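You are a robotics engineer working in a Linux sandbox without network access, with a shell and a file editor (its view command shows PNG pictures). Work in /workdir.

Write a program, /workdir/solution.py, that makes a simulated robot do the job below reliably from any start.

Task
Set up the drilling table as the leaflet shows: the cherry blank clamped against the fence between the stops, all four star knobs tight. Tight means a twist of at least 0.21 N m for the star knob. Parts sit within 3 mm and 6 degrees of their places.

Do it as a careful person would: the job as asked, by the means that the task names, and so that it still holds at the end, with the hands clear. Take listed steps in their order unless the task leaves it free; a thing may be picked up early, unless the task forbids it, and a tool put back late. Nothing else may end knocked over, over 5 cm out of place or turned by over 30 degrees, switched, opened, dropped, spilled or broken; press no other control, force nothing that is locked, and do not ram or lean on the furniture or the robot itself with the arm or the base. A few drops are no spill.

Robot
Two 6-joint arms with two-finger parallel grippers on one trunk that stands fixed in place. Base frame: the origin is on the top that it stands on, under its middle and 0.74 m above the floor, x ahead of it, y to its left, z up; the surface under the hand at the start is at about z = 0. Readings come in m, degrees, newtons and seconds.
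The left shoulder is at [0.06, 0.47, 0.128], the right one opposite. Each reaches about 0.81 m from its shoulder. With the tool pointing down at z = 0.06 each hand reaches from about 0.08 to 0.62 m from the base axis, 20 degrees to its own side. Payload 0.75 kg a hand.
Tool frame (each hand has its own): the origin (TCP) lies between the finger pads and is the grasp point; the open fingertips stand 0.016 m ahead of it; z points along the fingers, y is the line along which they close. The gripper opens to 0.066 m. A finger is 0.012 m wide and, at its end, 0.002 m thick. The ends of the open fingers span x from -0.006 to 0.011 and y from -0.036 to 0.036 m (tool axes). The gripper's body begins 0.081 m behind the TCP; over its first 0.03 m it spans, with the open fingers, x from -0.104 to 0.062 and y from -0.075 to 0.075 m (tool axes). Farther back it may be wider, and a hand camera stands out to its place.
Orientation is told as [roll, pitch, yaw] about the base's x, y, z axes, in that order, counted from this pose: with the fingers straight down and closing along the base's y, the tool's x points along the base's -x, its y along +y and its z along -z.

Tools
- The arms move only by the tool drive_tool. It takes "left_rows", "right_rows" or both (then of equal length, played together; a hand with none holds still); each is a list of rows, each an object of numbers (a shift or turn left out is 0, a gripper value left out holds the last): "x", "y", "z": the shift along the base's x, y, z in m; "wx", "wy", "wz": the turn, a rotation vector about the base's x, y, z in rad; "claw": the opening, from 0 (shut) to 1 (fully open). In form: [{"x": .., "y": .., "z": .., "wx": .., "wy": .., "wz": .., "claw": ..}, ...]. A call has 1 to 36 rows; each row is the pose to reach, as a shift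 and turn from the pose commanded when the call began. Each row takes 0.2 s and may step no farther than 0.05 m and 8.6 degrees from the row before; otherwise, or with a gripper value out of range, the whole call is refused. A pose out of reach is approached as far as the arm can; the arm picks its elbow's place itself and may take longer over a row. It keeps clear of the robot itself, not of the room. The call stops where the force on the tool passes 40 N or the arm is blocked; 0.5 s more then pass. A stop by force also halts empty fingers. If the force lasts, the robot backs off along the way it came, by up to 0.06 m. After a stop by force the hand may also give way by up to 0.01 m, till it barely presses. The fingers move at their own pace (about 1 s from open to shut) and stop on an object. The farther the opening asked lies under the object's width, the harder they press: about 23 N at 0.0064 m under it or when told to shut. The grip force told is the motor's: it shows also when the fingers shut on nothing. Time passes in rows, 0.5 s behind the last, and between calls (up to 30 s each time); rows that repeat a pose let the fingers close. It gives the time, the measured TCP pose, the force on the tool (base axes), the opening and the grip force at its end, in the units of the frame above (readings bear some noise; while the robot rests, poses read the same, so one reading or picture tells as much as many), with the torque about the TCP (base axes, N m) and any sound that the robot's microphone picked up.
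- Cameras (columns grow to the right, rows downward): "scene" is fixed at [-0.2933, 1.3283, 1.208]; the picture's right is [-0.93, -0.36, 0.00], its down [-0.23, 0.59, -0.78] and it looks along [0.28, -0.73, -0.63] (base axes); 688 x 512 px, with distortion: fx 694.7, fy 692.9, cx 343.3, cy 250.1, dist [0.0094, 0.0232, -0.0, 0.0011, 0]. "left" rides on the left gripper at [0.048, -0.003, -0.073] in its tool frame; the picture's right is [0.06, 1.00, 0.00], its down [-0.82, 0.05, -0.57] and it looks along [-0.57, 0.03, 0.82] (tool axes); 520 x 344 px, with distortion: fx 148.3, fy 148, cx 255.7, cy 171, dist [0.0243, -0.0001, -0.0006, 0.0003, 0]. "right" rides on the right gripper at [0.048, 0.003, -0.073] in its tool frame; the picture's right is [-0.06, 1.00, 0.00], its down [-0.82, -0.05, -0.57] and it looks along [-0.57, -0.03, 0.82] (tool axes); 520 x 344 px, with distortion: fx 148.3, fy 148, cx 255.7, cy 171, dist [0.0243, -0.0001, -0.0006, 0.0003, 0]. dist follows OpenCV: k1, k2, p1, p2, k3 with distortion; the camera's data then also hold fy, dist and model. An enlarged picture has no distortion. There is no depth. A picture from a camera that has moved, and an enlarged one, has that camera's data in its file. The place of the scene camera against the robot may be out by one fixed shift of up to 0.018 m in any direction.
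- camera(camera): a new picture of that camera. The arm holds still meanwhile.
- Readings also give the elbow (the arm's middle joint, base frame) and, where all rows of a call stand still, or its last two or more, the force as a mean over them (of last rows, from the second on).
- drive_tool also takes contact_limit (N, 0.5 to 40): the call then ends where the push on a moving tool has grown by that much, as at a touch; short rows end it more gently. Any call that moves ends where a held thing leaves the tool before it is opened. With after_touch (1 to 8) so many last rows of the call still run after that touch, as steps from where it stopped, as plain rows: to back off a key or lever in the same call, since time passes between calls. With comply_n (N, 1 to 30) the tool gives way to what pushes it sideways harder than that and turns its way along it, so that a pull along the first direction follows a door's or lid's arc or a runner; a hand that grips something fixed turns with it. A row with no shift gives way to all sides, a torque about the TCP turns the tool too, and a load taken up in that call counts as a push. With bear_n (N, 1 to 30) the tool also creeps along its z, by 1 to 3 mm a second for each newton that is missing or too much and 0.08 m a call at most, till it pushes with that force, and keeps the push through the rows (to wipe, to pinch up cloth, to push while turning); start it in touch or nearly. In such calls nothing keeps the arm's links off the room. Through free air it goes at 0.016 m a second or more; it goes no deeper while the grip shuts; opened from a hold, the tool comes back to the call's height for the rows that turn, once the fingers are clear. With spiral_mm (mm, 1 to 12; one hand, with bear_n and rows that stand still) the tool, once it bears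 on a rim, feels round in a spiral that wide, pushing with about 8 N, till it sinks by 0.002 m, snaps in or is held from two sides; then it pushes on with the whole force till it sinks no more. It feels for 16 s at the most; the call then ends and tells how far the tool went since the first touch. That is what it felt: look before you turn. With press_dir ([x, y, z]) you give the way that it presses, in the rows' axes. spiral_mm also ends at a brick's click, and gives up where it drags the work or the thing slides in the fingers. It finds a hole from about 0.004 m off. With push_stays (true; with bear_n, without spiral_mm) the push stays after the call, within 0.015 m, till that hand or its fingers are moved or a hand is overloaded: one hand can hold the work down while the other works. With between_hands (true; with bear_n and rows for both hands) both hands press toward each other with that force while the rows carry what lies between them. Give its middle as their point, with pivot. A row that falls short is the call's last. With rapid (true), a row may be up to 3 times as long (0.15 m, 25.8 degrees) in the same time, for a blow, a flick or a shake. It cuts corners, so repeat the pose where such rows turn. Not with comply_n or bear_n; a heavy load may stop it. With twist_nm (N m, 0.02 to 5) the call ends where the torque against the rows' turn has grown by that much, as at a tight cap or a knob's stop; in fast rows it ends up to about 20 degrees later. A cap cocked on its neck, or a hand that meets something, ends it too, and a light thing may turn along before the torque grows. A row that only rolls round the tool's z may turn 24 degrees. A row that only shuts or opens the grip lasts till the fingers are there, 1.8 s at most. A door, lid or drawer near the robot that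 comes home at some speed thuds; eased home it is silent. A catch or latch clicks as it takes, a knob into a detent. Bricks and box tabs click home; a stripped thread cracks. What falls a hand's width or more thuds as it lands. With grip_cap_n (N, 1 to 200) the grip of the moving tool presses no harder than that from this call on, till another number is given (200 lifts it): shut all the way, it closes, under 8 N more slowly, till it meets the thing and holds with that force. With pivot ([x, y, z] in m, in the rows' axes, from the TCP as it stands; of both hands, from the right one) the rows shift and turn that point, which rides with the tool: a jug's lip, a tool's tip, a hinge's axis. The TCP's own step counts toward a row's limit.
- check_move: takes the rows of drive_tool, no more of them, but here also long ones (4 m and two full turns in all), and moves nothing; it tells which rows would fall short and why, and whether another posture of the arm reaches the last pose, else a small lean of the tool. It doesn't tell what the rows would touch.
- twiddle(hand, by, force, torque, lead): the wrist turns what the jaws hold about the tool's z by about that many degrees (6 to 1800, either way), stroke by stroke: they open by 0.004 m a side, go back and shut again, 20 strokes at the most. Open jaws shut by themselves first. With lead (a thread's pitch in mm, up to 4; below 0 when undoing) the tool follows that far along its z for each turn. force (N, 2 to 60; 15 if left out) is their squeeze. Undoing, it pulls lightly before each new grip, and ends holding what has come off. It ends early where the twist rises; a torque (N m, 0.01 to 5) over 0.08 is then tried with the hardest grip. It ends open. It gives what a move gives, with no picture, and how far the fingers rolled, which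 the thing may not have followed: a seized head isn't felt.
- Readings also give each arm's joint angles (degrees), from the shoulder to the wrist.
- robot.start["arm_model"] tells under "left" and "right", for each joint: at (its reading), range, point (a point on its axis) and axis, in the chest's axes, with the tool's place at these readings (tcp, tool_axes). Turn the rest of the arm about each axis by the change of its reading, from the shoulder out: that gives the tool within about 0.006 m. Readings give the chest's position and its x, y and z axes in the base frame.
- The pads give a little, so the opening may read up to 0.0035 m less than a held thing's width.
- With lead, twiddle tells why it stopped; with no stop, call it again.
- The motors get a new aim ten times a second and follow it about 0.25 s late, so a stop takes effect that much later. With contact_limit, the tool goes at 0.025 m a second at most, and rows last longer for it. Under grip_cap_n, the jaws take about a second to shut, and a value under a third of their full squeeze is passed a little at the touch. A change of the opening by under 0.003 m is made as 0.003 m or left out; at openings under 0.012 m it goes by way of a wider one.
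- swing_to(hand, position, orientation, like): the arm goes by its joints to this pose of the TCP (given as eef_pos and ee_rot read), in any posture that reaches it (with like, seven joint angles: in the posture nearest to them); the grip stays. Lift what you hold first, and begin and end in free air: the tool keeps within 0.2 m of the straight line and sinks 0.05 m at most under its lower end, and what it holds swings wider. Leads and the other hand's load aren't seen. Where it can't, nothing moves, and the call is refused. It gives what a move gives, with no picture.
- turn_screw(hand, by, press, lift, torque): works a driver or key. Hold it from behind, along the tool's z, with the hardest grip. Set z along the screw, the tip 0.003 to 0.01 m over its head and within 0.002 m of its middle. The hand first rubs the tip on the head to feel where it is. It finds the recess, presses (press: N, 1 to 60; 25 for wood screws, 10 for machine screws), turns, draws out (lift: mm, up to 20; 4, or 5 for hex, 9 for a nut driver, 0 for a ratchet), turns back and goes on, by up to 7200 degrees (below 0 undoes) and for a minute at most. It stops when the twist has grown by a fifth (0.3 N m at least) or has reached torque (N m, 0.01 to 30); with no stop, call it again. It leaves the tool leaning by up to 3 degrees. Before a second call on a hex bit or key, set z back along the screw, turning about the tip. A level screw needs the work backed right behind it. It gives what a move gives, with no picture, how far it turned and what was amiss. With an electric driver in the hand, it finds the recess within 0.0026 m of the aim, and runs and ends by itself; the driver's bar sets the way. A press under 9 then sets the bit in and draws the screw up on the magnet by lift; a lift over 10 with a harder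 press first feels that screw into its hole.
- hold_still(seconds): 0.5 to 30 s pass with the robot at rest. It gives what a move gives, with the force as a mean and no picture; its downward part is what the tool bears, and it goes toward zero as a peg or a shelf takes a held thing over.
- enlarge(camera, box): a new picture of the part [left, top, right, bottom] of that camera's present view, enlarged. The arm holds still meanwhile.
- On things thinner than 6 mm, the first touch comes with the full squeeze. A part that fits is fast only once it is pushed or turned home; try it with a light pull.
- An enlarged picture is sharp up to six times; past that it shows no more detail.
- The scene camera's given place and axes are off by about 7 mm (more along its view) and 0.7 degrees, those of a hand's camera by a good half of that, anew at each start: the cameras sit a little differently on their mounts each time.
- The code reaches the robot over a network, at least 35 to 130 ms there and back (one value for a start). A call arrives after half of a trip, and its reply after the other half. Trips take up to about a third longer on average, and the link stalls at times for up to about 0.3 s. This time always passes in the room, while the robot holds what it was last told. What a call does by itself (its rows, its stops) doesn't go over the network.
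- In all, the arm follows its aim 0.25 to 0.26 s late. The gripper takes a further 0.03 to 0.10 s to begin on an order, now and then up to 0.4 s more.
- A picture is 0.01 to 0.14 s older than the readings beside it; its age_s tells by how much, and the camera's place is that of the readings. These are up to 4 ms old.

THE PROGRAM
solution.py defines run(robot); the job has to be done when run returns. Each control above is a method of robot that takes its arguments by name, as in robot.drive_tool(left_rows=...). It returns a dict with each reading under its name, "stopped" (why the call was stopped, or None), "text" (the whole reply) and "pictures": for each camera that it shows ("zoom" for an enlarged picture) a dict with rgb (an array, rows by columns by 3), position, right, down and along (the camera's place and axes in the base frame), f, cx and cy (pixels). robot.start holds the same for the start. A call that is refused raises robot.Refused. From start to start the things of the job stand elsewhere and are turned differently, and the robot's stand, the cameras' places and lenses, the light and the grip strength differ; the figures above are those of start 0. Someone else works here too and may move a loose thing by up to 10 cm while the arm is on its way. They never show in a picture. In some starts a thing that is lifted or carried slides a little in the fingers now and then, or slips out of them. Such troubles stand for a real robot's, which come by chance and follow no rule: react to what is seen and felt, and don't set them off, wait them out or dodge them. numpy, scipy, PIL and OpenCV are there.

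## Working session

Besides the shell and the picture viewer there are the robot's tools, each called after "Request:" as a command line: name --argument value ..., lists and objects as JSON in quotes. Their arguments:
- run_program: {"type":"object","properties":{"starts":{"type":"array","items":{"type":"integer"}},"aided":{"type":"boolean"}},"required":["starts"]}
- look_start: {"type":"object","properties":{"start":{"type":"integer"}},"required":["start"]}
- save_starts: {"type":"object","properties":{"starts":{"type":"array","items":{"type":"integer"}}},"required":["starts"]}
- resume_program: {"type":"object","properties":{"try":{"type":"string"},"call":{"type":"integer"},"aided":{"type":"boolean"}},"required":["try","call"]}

Start 0 reads:
time_s: 0.0
left_eef_pos: [0.3354, 0.114, 0.2184]
left_ee_rot: [0.6, 0.4, 0.0]
left_force: [0.6, -0.7, 0.2]
left_moment: [-0.03, 0.06, -0.03]
left_grip_width: 0.066
left_finger_force: 0.1
left_joint angles: [52.3, 19.0, 0.0, 66.1, 0.0, 95.7, 52.2]
left_elbow: [0.154, 0.3479, 0.3919]
right_eef_pos: [0.2942, -0.198, 0.2989]
right_ee_rot: [-0.4, 0.4, 0.1]
right_force: [0.3, 0.5, -0.3]
right_moment: [0.03, -0.03, -0.01]
right_grip_width: 0.066
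right_finger_force: 0.0
right_joint angles: [49.2, 2.0, 0.0, 73.9, 0.1, 104.7, 49.1]
right_elbow: [0.1059, -0.417, 0.426]
chest position: [-0.0001, -0.0001, 0.1281]
chest axes: [[1.0, 0.0004, 0.0], [-0.0004, 1.0, 0.0], [0.0, 0.0, 1.0]]
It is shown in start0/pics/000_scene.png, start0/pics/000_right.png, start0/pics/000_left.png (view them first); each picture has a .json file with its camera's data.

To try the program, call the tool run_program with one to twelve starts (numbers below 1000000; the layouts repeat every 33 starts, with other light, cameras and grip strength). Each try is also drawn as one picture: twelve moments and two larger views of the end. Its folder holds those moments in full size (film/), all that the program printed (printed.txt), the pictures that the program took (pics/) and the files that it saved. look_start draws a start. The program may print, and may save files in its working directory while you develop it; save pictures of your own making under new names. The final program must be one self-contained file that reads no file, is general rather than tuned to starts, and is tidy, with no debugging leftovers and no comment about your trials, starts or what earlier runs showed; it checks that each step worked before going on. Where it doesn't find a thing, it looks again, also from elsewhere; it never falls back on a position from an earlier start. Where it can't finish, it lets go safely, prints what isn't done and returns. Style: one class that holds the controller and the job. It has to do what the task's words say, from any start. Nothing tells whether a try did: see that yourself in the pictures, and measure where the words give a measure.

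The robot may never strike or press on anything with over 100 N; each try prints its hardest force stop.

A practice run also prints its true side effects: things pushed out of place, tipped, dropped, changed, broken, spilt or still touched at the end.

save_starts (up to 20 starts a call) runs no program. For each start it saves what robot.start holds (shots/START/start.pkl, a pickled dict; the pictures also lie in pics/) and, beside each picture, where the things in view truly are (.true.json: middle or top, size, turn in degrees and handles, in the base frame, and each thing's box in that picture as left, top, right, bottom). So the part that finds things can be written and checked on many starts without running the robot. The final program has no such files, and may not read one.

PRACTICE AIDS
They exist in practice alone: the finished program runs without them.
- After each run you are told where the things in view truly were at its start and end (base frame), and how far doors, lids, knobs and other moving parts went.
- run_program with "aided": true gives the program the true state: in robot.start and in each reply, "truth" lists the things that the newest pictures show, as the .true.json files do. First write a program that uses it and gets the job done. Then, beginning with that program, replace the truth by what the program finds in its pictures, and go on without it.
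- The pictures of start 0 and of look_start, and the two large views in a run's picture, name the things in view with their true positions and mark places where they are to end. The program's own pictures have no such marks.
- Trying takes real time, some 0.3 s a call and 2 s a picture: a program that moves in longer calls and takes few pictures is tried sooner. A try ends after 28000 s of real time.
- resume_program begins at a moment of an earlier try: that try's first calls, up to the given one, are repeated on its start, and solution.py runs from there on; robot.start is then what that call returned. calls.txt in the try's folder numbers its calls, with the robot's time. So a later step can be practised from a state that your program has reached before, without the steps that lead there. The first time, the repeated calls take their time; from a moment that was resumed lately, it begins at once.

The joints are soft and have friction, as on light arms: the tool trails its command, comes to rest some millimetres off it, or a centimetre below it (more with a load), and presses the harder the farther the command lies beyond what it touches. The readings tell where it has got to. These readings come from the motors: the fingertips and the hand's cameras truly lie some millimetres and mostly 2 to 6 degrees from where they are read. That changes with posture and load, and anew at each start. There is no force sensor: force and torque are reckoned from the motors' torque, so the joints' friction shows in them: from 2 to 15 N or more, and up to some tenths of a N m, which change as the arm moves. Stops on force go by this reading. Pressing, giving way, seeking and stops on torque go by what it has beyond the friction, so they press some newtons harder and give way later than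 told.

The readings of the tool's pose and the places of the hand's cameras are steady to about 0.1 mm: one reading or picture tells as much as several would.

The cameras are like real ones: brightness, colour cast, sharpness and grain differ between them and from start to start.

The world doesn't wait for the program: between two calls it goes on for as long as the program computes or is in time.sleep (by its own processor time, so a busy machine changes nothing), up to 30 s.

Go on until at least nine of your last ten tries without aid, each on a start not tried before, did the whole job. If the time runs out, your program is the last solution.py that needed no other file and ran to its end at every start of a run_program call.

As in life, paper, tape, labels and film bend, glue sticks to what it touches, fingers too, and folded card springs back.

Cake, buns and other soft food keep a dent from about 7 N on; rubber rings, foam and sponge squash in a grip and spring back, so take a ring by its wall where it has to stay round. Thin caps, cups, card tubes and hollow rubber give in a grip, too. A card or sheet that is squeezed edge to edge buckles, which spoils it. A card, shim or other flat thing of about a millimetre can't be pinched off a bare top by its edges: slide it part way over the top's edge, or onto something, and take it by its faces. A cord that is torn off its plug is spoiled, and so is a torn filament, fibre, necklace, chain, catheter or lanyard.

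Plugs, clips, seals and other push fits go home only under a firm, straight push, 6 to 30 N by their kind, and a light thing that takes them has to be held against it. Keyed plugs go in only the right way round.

```bash
cd /workdir; ls -laR . | head -50; cat start0/pics/*.json
```

```text
.:
total 16
drwxr-xr-x  4 agent agent 4096 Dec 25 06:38 .
drwxr-xr-x 22 root  root  4096 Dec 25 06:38 ..
drwxr-xr-x  2 agent agent 4096 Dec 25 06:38 pics
drwxr-xr-x  3 agent agent 4096 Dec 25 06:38 start0

./pics:
total 8
drwxr-xr-x 2 agent agent 4096 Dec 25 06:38 .
drwxr-xr-x 4 agent agent 4096 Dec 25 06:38 ..

./start0:
total 12
drwxr-xr-x 3 agent agent 4096 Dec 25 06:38 .
drwxr-xr-x 4 agent agent 4096 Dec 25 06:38 ..
drwxr-xr-x 2 agent agent 4096 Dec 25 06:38 pics

./start0/pics:
total 1028
drwxr-xr-x 2 agent agent   4096 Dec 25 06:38 .
drwxr-xr-x 3 agent agent   4096 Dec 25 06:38 ..
-rw-r--r-- 1 agent agent    277 Jan  1  1970 000_left.json
-rw-r--r-- 1 agent agent 240956 Jan  1  1970 000_left.png
-rw-r--r-- 1 agent agent    279 Jan  1  1970 000_right.json
-rw-r--r-- 1 agent agent 291580 Jan  1  1970 000_right.png
-rw-r--r-- 1 agent agent    274 Jan  1  1970 000_scene.json
-rw-r--r-- 1 agent agent 492379 Jan  1  1970 000_scene.png
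{"position": [0.2895, 0.1104, 0.2915], "right": [-0.0592, 0.9982, 0.0092], "down": [0.8217, 0.0435, 0.5682], "along": [0.5668, 0.0412, -0.8228], "f": 148.3, "cx": 255.7, "cy": 171.0, "fy": 148.0, "dist": [0.0243, -0.0001, -0.0006, 0.0003, 0], "model": "radial", "age_s": 0.051}{"position": [0.2474, -0.1953, 0.3722], "right": [0.058, 0.9983, -0.0099], "down": [0.8221, -0.0421, 0.5679], "along": [0.5665, -0.0411, -0.8231], "f": 148.3, "cx": 255.7, "cy": 171.0, "fy": 148.0, "dist": [0.0243, -0.0001, -0.0006, 0.0003, 0], "model": "radial", "age_s": 0.024}{"position": [-0.2933, 1.3283, 1.208], "right": [-0.9337, -0.3582, 0.0], "down": [-0.2253, 0.5872, -0.7775], "along": [0.2785, -0.7259, -0.6289], "f": 694.7, "cx": 343.3, "cy": 250.1, "fy": 692.9, "dist": [0.0094, 0.0232, -0.0, 0.0011, 0], "model": "radial", "age_s": 0.077}
```

View /workdir/start0/pics/000_scene.png

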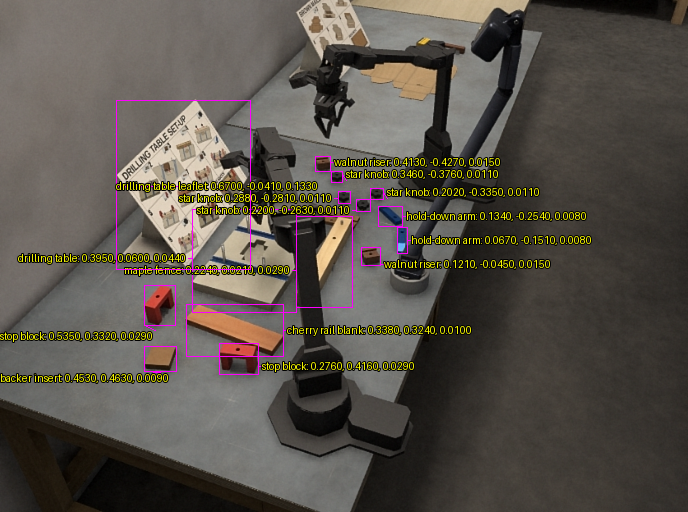

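View /workdir/start0/pics/000_right.png

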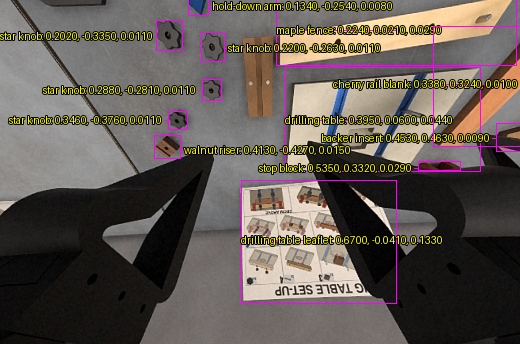

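View /workdir/start0/pics/000_left.png

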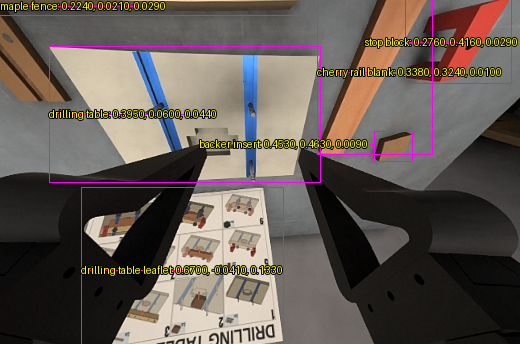

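Request:
save_starts --starts '[0,1,2,3,4,5,6,7,8,9,10,11,12,13,14,15,16,17,18,19]'

```text
shots/0: start.pkl, pics/000_scene.true.json, pics/000_right.true.json, pics/000_left.true.json
shots/1: start.pkl, pics/000_scene.true.json, pics/000_right.true.json, pics/000_left.true.json
shots/2: start.pkl, pics/000_scene.true.json, pics/000_right.true.json, pics/000_left.true.json
shots/3: start.pkl, pics/000_scene.true.json, pics/000_right.true.json, pics/000_left.true.json
shots/4: start.pkl, pics/000_scene.true.json, pics/000_right.true.json, pics/000_left.true.json
shots/5: start.pkl, pics/000_scene.true.json, pics/000_right.true.json, pics/000_left.true.json
shots/6: start.pkl, pics/000_scene.true.json, pics/000_right.true.json, pics/000_left.true.json
shots/7: start.pkl, pics/000_scene.true.json, pics/000_right.true.json, pics/000_left.true.json
shots/8: start.pkl, pics/000_scene.true.json, pics/000_right.true.json, pics/000_left.true.json
shots/9: start.pkl, pics/000_scene.true.json, pics/000_right.true.json, pics/000_left.true.json
shots/10: start.pkl, pics/000_scene.true.json, pics/000_right.true.json, pics/000_left.true.json
shots/11: start.pkl, pics/000_scene.true.json, pics/000_right.true.json, pics/000_left.true.json
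shots/12: start.pkl, pics/000_scene.true.json, pics/000_right.true.json, pics/000_left.true.json
shots/13: start.pkl, pics/000_scene.true.json, pics/000_right.true.json, pics/000_left.true.json
shots/14: start.pkl, pics/000_scene.true.json, pics/000_right.true.json, pics/000_left.true.json
shots/15: start.pkl, pics/000_scene.true.json, pics/000_right.true.json, pics/000_left.true.json
shots/16: start.pkl, pics/000_scene.true.json, pics/000_right.true.json, pics/000_left.true.json
shots/17: start.pkl, pics/000_scene.true.json, pics/000_right.true.json, pics/000_left.true.json
shots/18: start.pkl, pics/000_scene.true.json, pics/000_right.true.json, pics/000_left.true.json
shots/19: start.pkl, pics/000_scene.true.json, pics/000_right.true.json, pics/000_left.true.json
```

```bash
cd /workdir; nproc; free -g; python3 -c "import cv2, scipy, numpy, sys; print(cv2.__version__, scipy.__version__, numpy.__version__, sys.version)"; pip list 2>/dev/null
```

```text
2
               total        used        free      shared  buff/cache   available
Mem:               3           0           3           0           0           3
Swap:              0           0           0
4.12.0 1.16.1 2.3.5 3.13.15 (main, Aug  5 2026, 12:25:43) [GCC 15.3.0]
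```

```bash
cd /workdir; ls -R shots/0; cat shots/0/pics/000_scene.true.json; python3 -c "
import pickle
s=pickle.load(open('shots/0/start.pkl','rb'))
for k,v in s.items():
    if k=='pictures':
        for c,p in v.items(): print(c,{kk:(vv if kk!='rgb' else vv.shape) for kk,vv in p.items()})
    else: print(k,':',v)
"
```

```text
shots/0:
pics
start.pkl

shots/0/pics:
000_left.json
000_left.png
000_left.true.json
000_right.json
000_right.png
000_right.true.json
000_scene.json
000_scene.png
000_scene.true.json
{"time_s": 0.0, "things": [{"name": "drilling table", "centre": [0.395, 0.06, 0.044], "size": [0.34, 0.22, 0.088], "yaw": -90.0, "tilt": 0, "foot_top_z": [0.0, 0.088], "box": [192, 209, 296, 312]}, {"name": "backer insert", "centre": [0.453, 0.463, 0.009], "size": [0.056, 0.056, 0.018], "yaw": -73.0, "tilt": 0, "foot_top_z": [0.0, 0.018], "box": [144, 346, 176, 371]}, {"name": "maple fence", "centre": [0.224, 0.021, 0.029], "size": [0.33, 0.04, 0.057], "yaw": -87.0, "tilt": 0, "foot_top_z": [0.0, 0.057], "box": [296, 216, 352, 307]}, {"name": "cherry rail blank", "centre": [0.338, 0.324, 0.01], "size": [0.239, 0.055, 0.019], "yaw": -5.0, "tilt": 0, "foot_top_z": [0.0, 0.019], "box": [186, 304, 283, 356]}, {"name": "stop block", "centre": [0.535, 0.332, 0.029], "size": [0.03, 0.076, 0.058], "yaw": 1.0, "tilt": 0, "foot_top_z": [0.0, 0.058], "box": [144, 285, 175, 325]}, {"name": "walnut riser", "centre": [0.413, -0.427, 0.015], "size": [0.038, 0.04, 0.03], "yaw": -55.0, "tilt": 0, "foot_top_z": [0.0, 0.03], "box": [315, 156, 330, 171]}, {"name": "hold-down arm", "centre": [0.067, -0.151, 0.008], "size": [0.022, 0.094, 0.016], "yaw": 15.0, "tilt": 0, "foot_top_z": [0.0, 0.016], "box": [397, 227, 407, 253]}, {"name": "stop block", "centre": [0.276, 0.416, 0.029], "size":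 [0.03, 0.076, 0.058], "yaw": 102.0, "tilt": 0, "foot_top_z": [0.0, 0.058], "box": [219, 343, 258, 374]}, {"name": "walnut riser", "centre": [0.121, -0.045, 0.015], "size": [0.038, 0.04, 0.03], "yaw": 125.0, "tilt": 0, "foot_top_z": [0.0, 0.03], "box": [361, 247, 380, 265]}, {"name": "hold-down arm", "centre": [0.134, -0.254, 0.008], "size": [0.022, 0.094, 0.016], "yaw": -128.0, "tilt": 0, "foot_top_z": [0.0, 0.016], "box": [378, 206, 402, 226]}, {"name": "star knob", "centre": [0.22, -0.263, 0.011], "size": [0.033, 0.038, 0.021], "yaw": -108.0, "tilt": 0, "foot_top_z": [0.0, 0.021], "box": [356, 199, 370, 211]}, {"name": "star knob", "centre": [0.202, -0.335, 0.011], "size": [0.033, 0.038, 0.021], "yaw": -85.0, "tilt": 0, "foot_top_z": [0.0, 0.021], "box": [370, 188, 383, 199]}, {"name": "star knob", "centre": [0.288, -0.281, 0.011], "size": [0.033, 0.038, 0.021], "yaw": -71.0, "tilt": 0, "foot_top_z": [0.0, 0.021], "box": [338, 191, 350, 203]}, {"name": "star knob", "centre": [0.346, -0.376, 0.011], "size": [0.033, 0.038, 0.021], "yaw": -5.0, "tilt": 0, "foot_top_z": [0.0, 0.021], "box": [331, 171, 342, 182]}, {"name": "drilling table leaflet", "centre": [0.67, -0.041, 0.133], "size": [0.42, 0.193, 0.265], "yaw": -87.0, "tilt": 0, "foot_top_z": [0.0, 0.265], "box": [116, 100, 250, 269]}]}stopped : None
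text : time_s: 0.0
left_eef_pos: [0.3354, 0.114, 0.2184]
left_ee_rot: [0.6, 0.4, 0.0]
left_force: [0.6, -0.7, 0.2]
left_moment: [-0.03, 0.06, -0.03]
left_grip_width: 0.066
left_finger_force: 0.1
left_joint angles: [52.3, 19.0, 0.0, 66.1, 0.0, 95.7, 52.2]
left_elbow: [0.154, 0.3479, 0.3919]
right_eef_pos: [0.2942, -0.198, 0.2989]
right_ee_rot: [-0.4, 0.4, 0.1]
right_force: [0.3, 0.5, -0.3]
right_moment: [0.03, -0.03, -0.01]
right_grip_width: 0.066
right_finger_force: 0.0
right_joint angles: [49.2, 2.0, 0.0, 73.9, 0.1, 104.7, 49.1]
right_elbow: [0.1059, -0.417, 0.426]
chest position: [-0.0001, -0.0001, 0.1281]
chest axes: [[1.0, 0.0004, 0.0], [-0.0004, 1.0, 0.0], [0.0, 0.0, 1.0]]
time_s : 0.0
left_eef_pos : [0.3354, 0.114, 0.2184]
left_ee_rot : [0.6, 0.4, 0.0]
left_force : [0.6, -0.7, 0.2]
left_moment : [-0.03, 0.06, -0.03]
left_grip_width : 0.066
left_finger_force : 0.1
left_joint angles : [52.3, 19.0, 0.0, 66.1, 0.0, 95.7, 52.2]
left_elbow : [0.154, 0.3479, 0.3919]
right_eef_pos : [0.2942, -0.198, 0.2989]
right_ee_rot : [-0.4, 0.4, 0.1]
right_force : [0.3, 0.5, -0.3]
right_moment : [0.03, -0.03, -0.01]
right_grip_width : 0.066
right_finger_force : 0.0
right_joint angles : [49.2, 2.0, 0.0, 73.9, 0.1, 104.7, 49.1]
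right_elbow : [0.1059, -0.417, 0.426]
chest position : [-0.0001, -0.0001, 0.1281]
chest axes : [[1.0, 0.0004, 0.0], [-0.0004, 1.0, 0.0], [0.0, 0.0, 1.0]]
scene {'position': array([-0.2933,  1.3283,  1.208 ]), 'right': array([-0.9337, -0.3582,  0.    ]), 'down': array([-0.2253,  0.5872, -0.7775]), 'along': array([ 0.2785, -0.7259, -0.6289]), 'f': 694.7, 'cx': 343.3, 'cy': 250.1, 'fy': 692.9, 'dist': array([ 0.0094,  0.0232, -0.    ,  0.0011,  0.    ]), 'model': 'radial', 'age_s': 0.077, 'rgb': (512, 688, 3)}
right {'position': array([ 0.2474, -0.1953,  0.3722]), 'right': array([ 0.058 ,  0.9983, -0.0099]), 'down': array([ 0.8221, -0.0421,  0.5679]), 'along': array([ 0.5665, -0.0411, -0.8231]), 'f': 148.3, 'cx': 255.7, 'cy': 171.0, 'fy': 148.0, 'dist': array([ 0.0243, -0.0001, -0.0006,  0.0003,  0.    ]), 'model': 'radial', 'age_s': 0.024, 'rgb': (344, 520, 3)}
left {'position': array([0.2895, 0.1104, 0.2915]), 'right': array([-0.0592,  0.9982,  0.0092]), 'down': array([0.8217, 0.0435, 0.5682]), 'along': array([ 0.5668,  0.0412, -0.8228]), 'f': 148.3, 'cx': 255.7, 'cy': 171.0, 'fy': 148.0, 'dist': array([ 0.0243, -0.0001, -0.0006,  0.0003,  0.    ]), 'model': 'radial', 'age_s': 0.051, 'rgb': (344, 520, 3)}
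arm_model : {'left': {'at': [52.27, 19.01, 0.0, 66.06, -0.01, 95.71, 52.17], 'range': [[-175.0, 175.0], [-104.0, 70.0], [0.0, 0.0], [2.0, 178.0], [-175.0, 175.0], [-105.0, 126.0], [-175.0, 175.0]], 'point': [[0.06, 0.47, -0.048], [0.06, 0.47, 0.0], [0.06, 0.47, 0.0], [0.1543, 0.3482, 0.2643], [0.2762, 0.1906, 0.2814], [0.3372, 0.1118, 0.29], [0.3363, 0.1129, 0.1853]], 'axis': [[0.0, 0.0, -1.0], [0.7909, 0.612, 0.0], [0.0, 0.0, 0.0], [0.7909, 0.612, 0.0], [-0.6097, 0.7879, -0.0859], [0.7909, 0.612, 0.0002], [0.0082, -0.0109, 0.9999]], 'slides': [False, False, False, False, False, False, False], 'tcp': [0.3356, 0.114, 0.0903], 'tool_axes': [[-1.0, 0.0009, 0.0074], [0.001, 0.9999, 0.0109], [-0.0074, 0.0109, -0.9999]]}, 'right': {'at': [49.22, 2.02, 0.0, 73.93, 0.11, 104.68, 49.12], 'range': [[-175.0, 175.0], [-104.0, 70.0], [0.0, 0.0], [2.0, 178.0], [-175.0, 175.0], [-105.0, 126.0], [-175.0, 175.0]], 'point': [[0.06, -0.47, -0.048], [0.06, -0.47, 0.0], [0.06, -0.47, 0.0], [0.1058, -0.4169, 0.2978], [0.2325, -0.27, 0.3463], [0.2959, -0.1966, 0.3706], [0.295, -0.1973, 0.2659]], 'axis': [[0.0, 0.0, 1.0], [-0.7572, 0.6532, 0.0], [0.0, 0.0, 0.0], [-0.7572, 0.6532, 0.0], [0.6337, 0.7345, 0.2428], [-0.7575, 0.6529, 0.0019], [-0.0085, -0.007, -0.9999]], 'slides': [False, False, False, False, False, False, False], 'tcp': [0.2942, -0.198, 0.1709], 'tool_axes': [[-1.0, -0.0013, 0.0077], [-0.0013, 1.0, -0.007], [-0.0077, -0.007, -0.9999]]}}
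```

Request:
save_starts --starts '[20,21,22,23,24,25,26,27,28,29,30,31,32]'

```text
shots/20: start.pkl, pics/000_scene.true.json, pics/000_right.true.json, pics/000_left.true.json
shots/21: start.pkl, pics/000_scene.true.json, pics/000_right.true.json, pics/000_left.true.json
shots/22: start.pkl, pics/000_scene.true.json, pics/000_right.true.json, pics/000_left.true.json
shots/23: start.pkl, pics/000_scene.true.json, pics/000_right.true.json, pics/000_left.true.json
shots/24: start.pkl, pics/000_scene.true.json, pics/000_right.true.json, pics/000_left.true.json
shots/25: start.pkl, pics/000_scene.true.json, pics/000_right.true.json, pics/000_left.true.json
shots/26: start.pkl, pics/000_scene.true.json, pics/000_right.true.json, pics/000_left.true.json
shots/27: start.pkl, pics/000_scene.true.json, pics/000_right.true.json, pics/000_left.true.json
shots/28: start.pkl, pics/000_scene.true.json, pics/000_right.true.json, pics/000_left.true.json
shots/29: start.pkl, pics/000_scene.true.json, pics/000_right.true.json, pics/000_left.true.json
shots/30: start.pkl, pics/000_scene.true.json, pics/000_right.true.json, pics/000_left.true.json
shots/31: start.pkl, pics/000_scene.true.json, pics/000_right.true.json, pics/000_left.true.json
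shots/32: start.pkl, pics/000_scene.true.json, pics/000_right.true.json, pics/000_left.true.json
```

```bash
cd /workdir; mkdir -p dev v; cat > dev/mont.py <<'E'
import sys, cv2, numpy as np
def mont(files,out,cols,scale=1.0,crop=None,labels=True):
    ims=[]
    for f in files:
        im=cv2.imread(f) if isinstance(f,str) else f
        if crop: im=im[crop[1]:crop[3],crop[0]:crop[2]]
        im=cv2.resize(im,None,fx=scale,fy=scale,interpolation=cv2.INTER_CUBIC if scale>1 else cv2.INTER_AREA)
        if labels and isinstance(f,str): cv2.putText(im,f[-30:],(3,12),0,0.4,(0,255,255),1)
        ims.append(im)
    h=max(i.shape[0] for i in ims); w=max(i.shape[1] for i in ims)
    rows=(len(ims)+cols-1)//cols
    M=np.zeros((rows*h,cols*w,3),np.uint8)
    for k,i in enumerate(ims): M[k//cols*h:k//cols*h+i.shape[0],k%cols*w:k%cols*w+i.shape[1]]=i
    cv2.imwrite(out,M)
if __name__=='__main__':
    mont(sys.argv[4:],sys.argv[1],int(sys.argv[2]),float(sys.argv[3]))
E
python3 dev/mont.py v/m1.png 3 0.9 shots/{0,1,2,3,4,5}/pics/000_scene.png
cat > solution.py <<'E'
import numpy as np
def run(robot):
    r=robot.enlarge(camera="scene",box=[110,95,270,275])
    print(r['text']); print({k:v for k,v in r['pictures']['zoom'].items() if k!='rgb'}, r['pictures']['zoom']['rgb'].shape)
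    robot.enlarge(camera="scene",box=[170,190,330,320])
    robot.enlarge(camera="scene",box=[130,270,290,390])
    robot.enlarge(camera="scene",box=[290,150,420,310])
    r=robot.enlarge(camera="right",box=[235,175,400,305])
    print(r['text']); print({k:v for k,v in r['pictures']['zoom'].items() if k!='rgb'}, r['pictures']['zoom']['rgb'].shape)
    robot.enlarge(camera="left",box=[80,180,290,344])
    robot.enlarge(camera="left",box=[40,40,330,190])
    robot.enlarge(camera="right",box=[140,0,300,170])
E
```

```text
(no output)
```

View /workdir/v/m1.png

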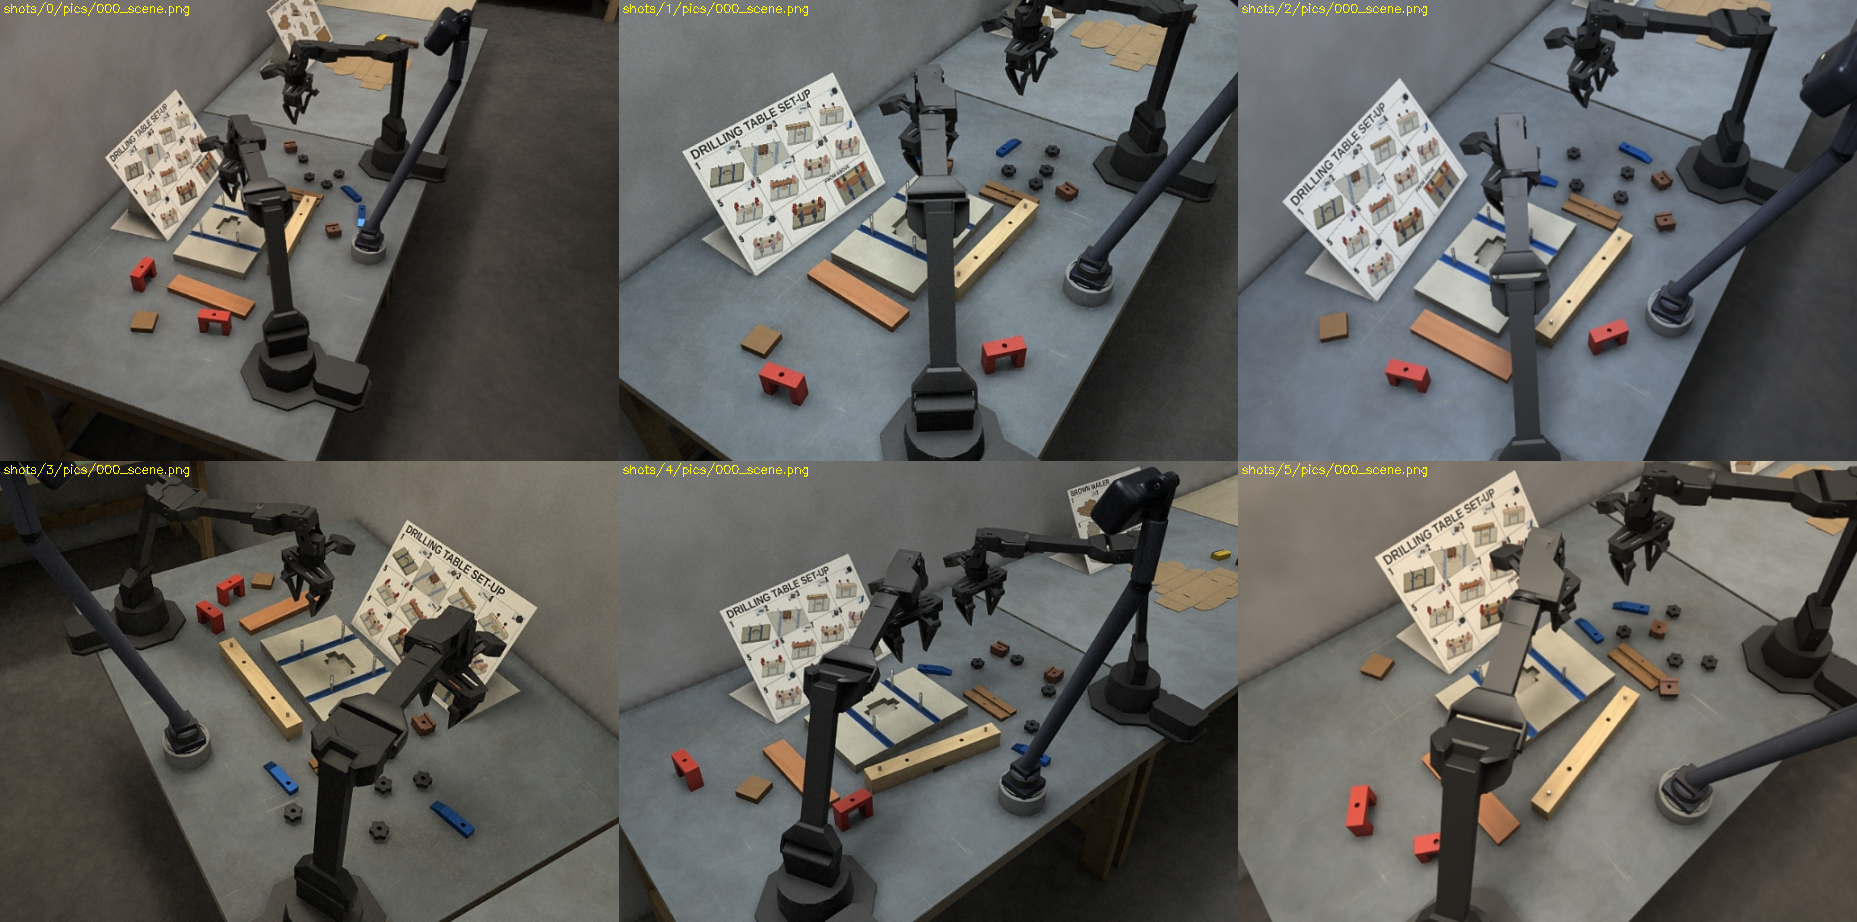

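Request:
run_program --starts '[0]' --aided true

```text
start 0: the program ran to its end; ended at 1 s after 8 calls; force stops 0; side effects: none; picture: runs/003_start0/film.png
truly, at the start (base frame, m): drilling table middle [0.395, 0.06, 0.044], turned -90.0 degrees; backer insert middle [0.453, 0.463, 0.009], turned -73.0 degrees; maple fence middle [0.224, 0.021, 0.029], turned -87.0 degrees; cherry rail blank middle [0.338, 0.324, 0.01], turned -5.0 degrees; stop block middle [0.535, 0.332, 0.029], turned 1.0 degrees; walnut riser middle [0.413, -0.427, 0.015], turned -55.0 degrees; hold-down arm middle [0.067, -0.151, 0.008], turned 15.0 degrees; stop block middle [0.276, 0.416, 0.029], turned 102.0 degrees; walnut riser middle [0.121, -0.045, 0.015], turned 125.0 degrees; hold-down arm middle [0.134, -0.254, 0.008], turned -128.0 degrees; star knob middle [0.22, -0.263, 0.011], turned -108.0 degrees; star knob middle [0.202, -0.335, 0.011], turned -85.0 degrees; star knob middle [0.288, -0.281, 0.011], turned -71.0 degrees; star knob middle [0.346, -0.376, 0.011], turned -5.0 degrees; drilling table leaflet middle [0.67, -0.041, 0.133], turned -87.0 degrees
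truly, at the end (base frame, m): drilling table middle [0.395, 0.06, 0.044], turned -90.0 degrees; backer insert middle [0.453, 0.463, 0.009], turned -73.0 degrees; maple fence middle [0.224, 0.021, 0.029], turned -87.0 degrees; cherry rail blank middle [0.338, 0.324, 0.01], turned -5.0 degrees; stop block middle [0.535, 0.332, 0.029], turned 1.0 degrees; walnut riser middle [0.413, -0.427, 0.015], turned -55.0 degrees; hold-down arm middle [0.067, -0.151, 0.008], turned 15.0 degrees; stop block middle [0.276, 0.416, 0.029], turned 102.0 degrees; walnut riser middle [0.121, -0.045, 0.015], turned 125.0 degrees; hold-down arm middle [0.134, -0.254, 0.008], turned -128.0 degrees; star knob middle [0.22, -0.263, 0.011], turned -108.0 degrees; star knob middle [0.202, -0.335, 0.011], turned -85.0 degrees; star knob middle [0.288, -0.281, 0.011], turned -71.0 degrees; star knob middle [0.346, -0.376, 0.011], turned -5.0 degrees; drilling table leaflet middle [0.67, -0.041, 0.133], turned -87.0 degrees
2.82 times; it has an f, cx and cy of its own
{'position': array([-0.2933,  1.3283,  1.208 ]), 'right': array([-0.9337, -0.3582,  0.    ]), 'down': array([-0.2253,  0.5872, -0.7775]), 'along': array([ 0.2785, -0.7259, -0.6289]), 'f': 1961.9, 'cx': 776.7, 'cy': 439.0, 'age_s': 0.06} (510, 688, 3)
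2.71 times; it has an f, cx and cy of its own
{'position': array([ 0.2473, -0.1954,  0.3722]), 'right': array([ 0.0584,  0.9983, -0.0099]), 'down': array([ 0.8221, -0.0425,  0.5678]), 'along': array([ 0.5664, -0.0413, -0.8231]), 'f': 402.0, 'cx': 96.8, 'cy': -11.0, 'age_s': 0.023} (347, 520, 3)
```

```bash
cd /workdir; ls -R runs/003_start0; cat runs/003_start0/calls.txt; python3 dev/mont.py v/m1.png 2 1.3 runs/003_start0/pics/00[1-4]*.png;  python3 dev/mont.py v/m2.png 2 1.6 runs/003_start0/pics/00[5-8]*.png
```

```text
runs/003_start0:
calls.txt
film
film.png
pics
printed.txt
solution.py

runs/003_start0/film:
00_0s.png
01_0s.png
02_0s.png
03_0s.png
04_0s.png
05_0s.png
06_1s.png
07_1s.png
08_1s.png
09_1s.png
10_1s.png
11_1s.png

runs/003_start0/pics:
000_left.json
000_left.png
000_right.json
000_right.png
000_scene.json
000_scene.png
001_zoom.json
001_zoom.png
002_zoom.json
002_zoom.png
003_zoom.json
003_zoom.png
004_zoom.json
004_zoom.png
005_zoom.json
005_zoom.png
006_zoom.json
006_zoom.png
007_zoom.json
007_zoom.png
008_zoom.json
008_zoom.png
1 0.1 s enlarge
2 0.1 s enlarge
3 0.2 s enlarge
4 0.3 s enlarge
5 0.4 s enlarge
6 0.5 s enlarge
7 0.5 s enlarge
8 0.6 s enlarge
```

View /workdir/v/m1.png

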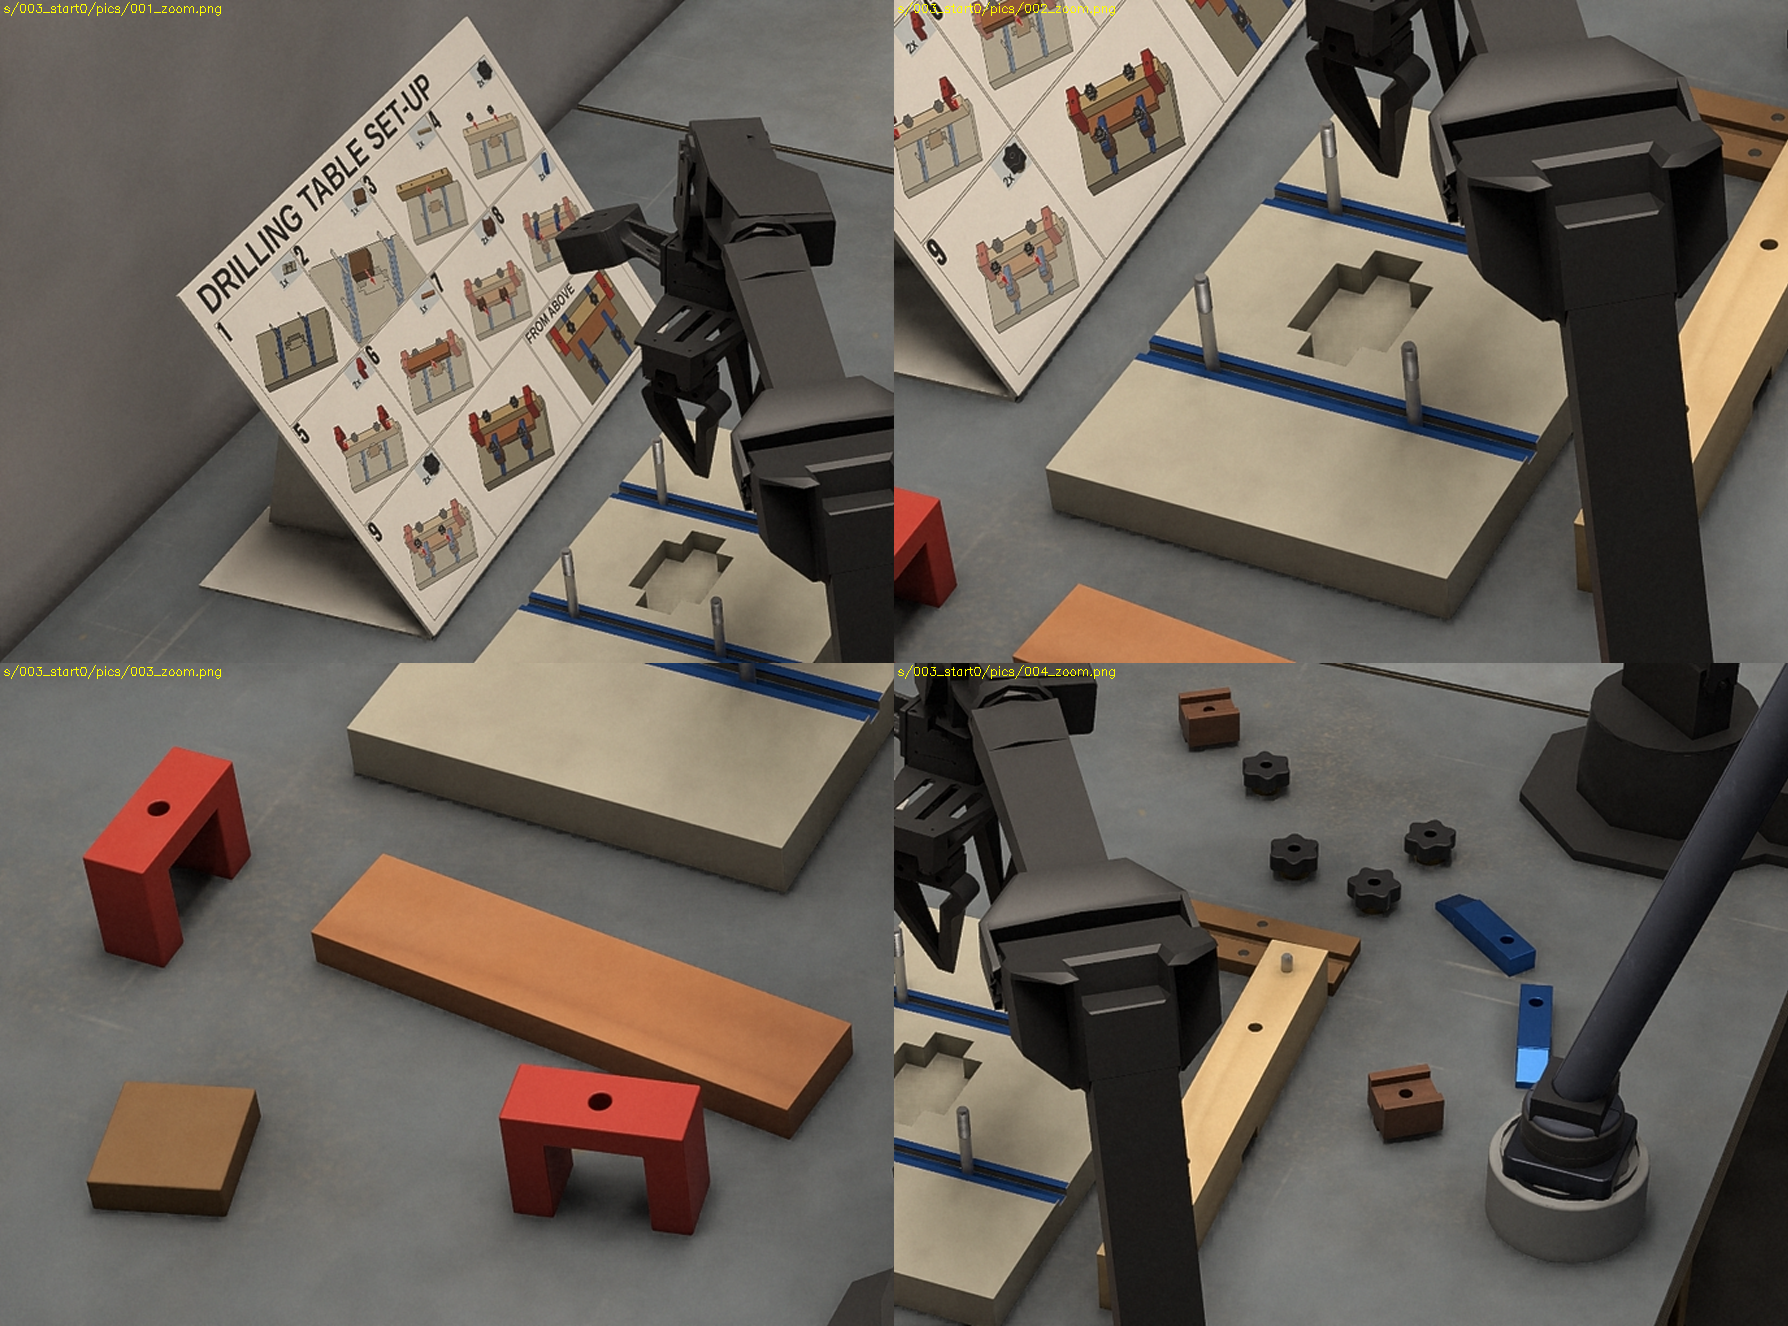

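View /workdir/v/m2.png

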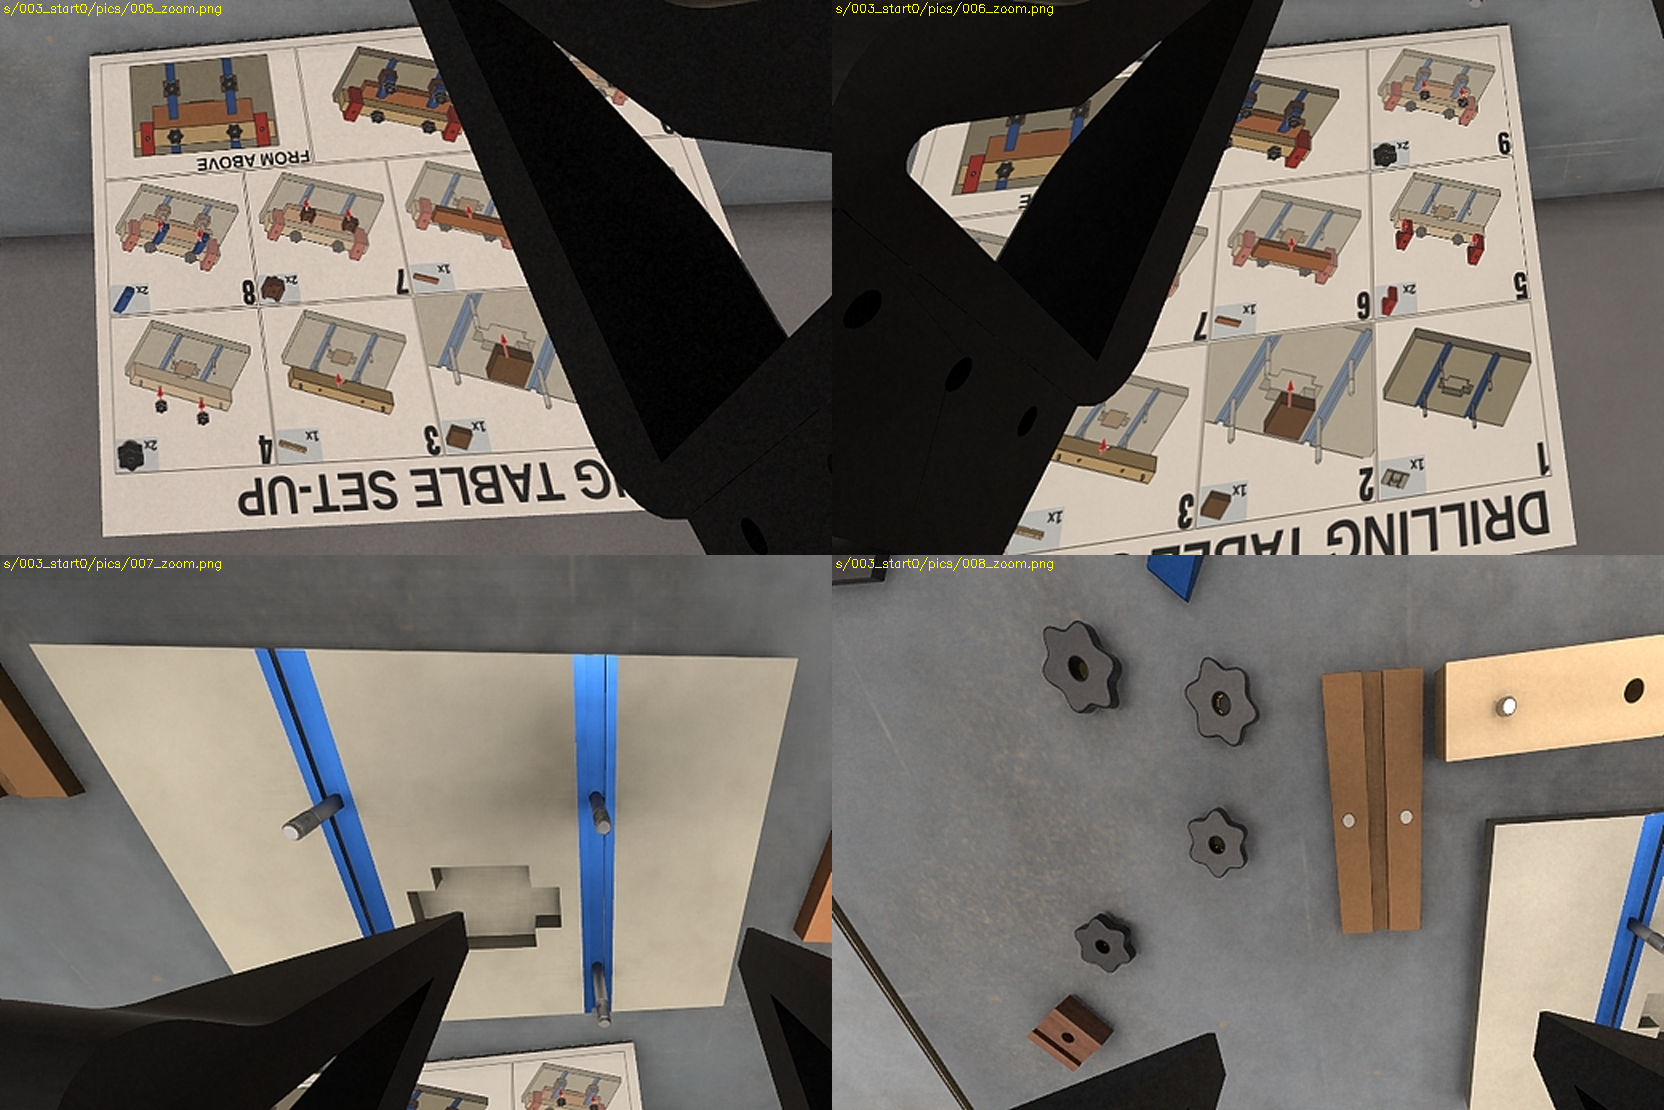

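View /workdir/runs/003_start0/film.png

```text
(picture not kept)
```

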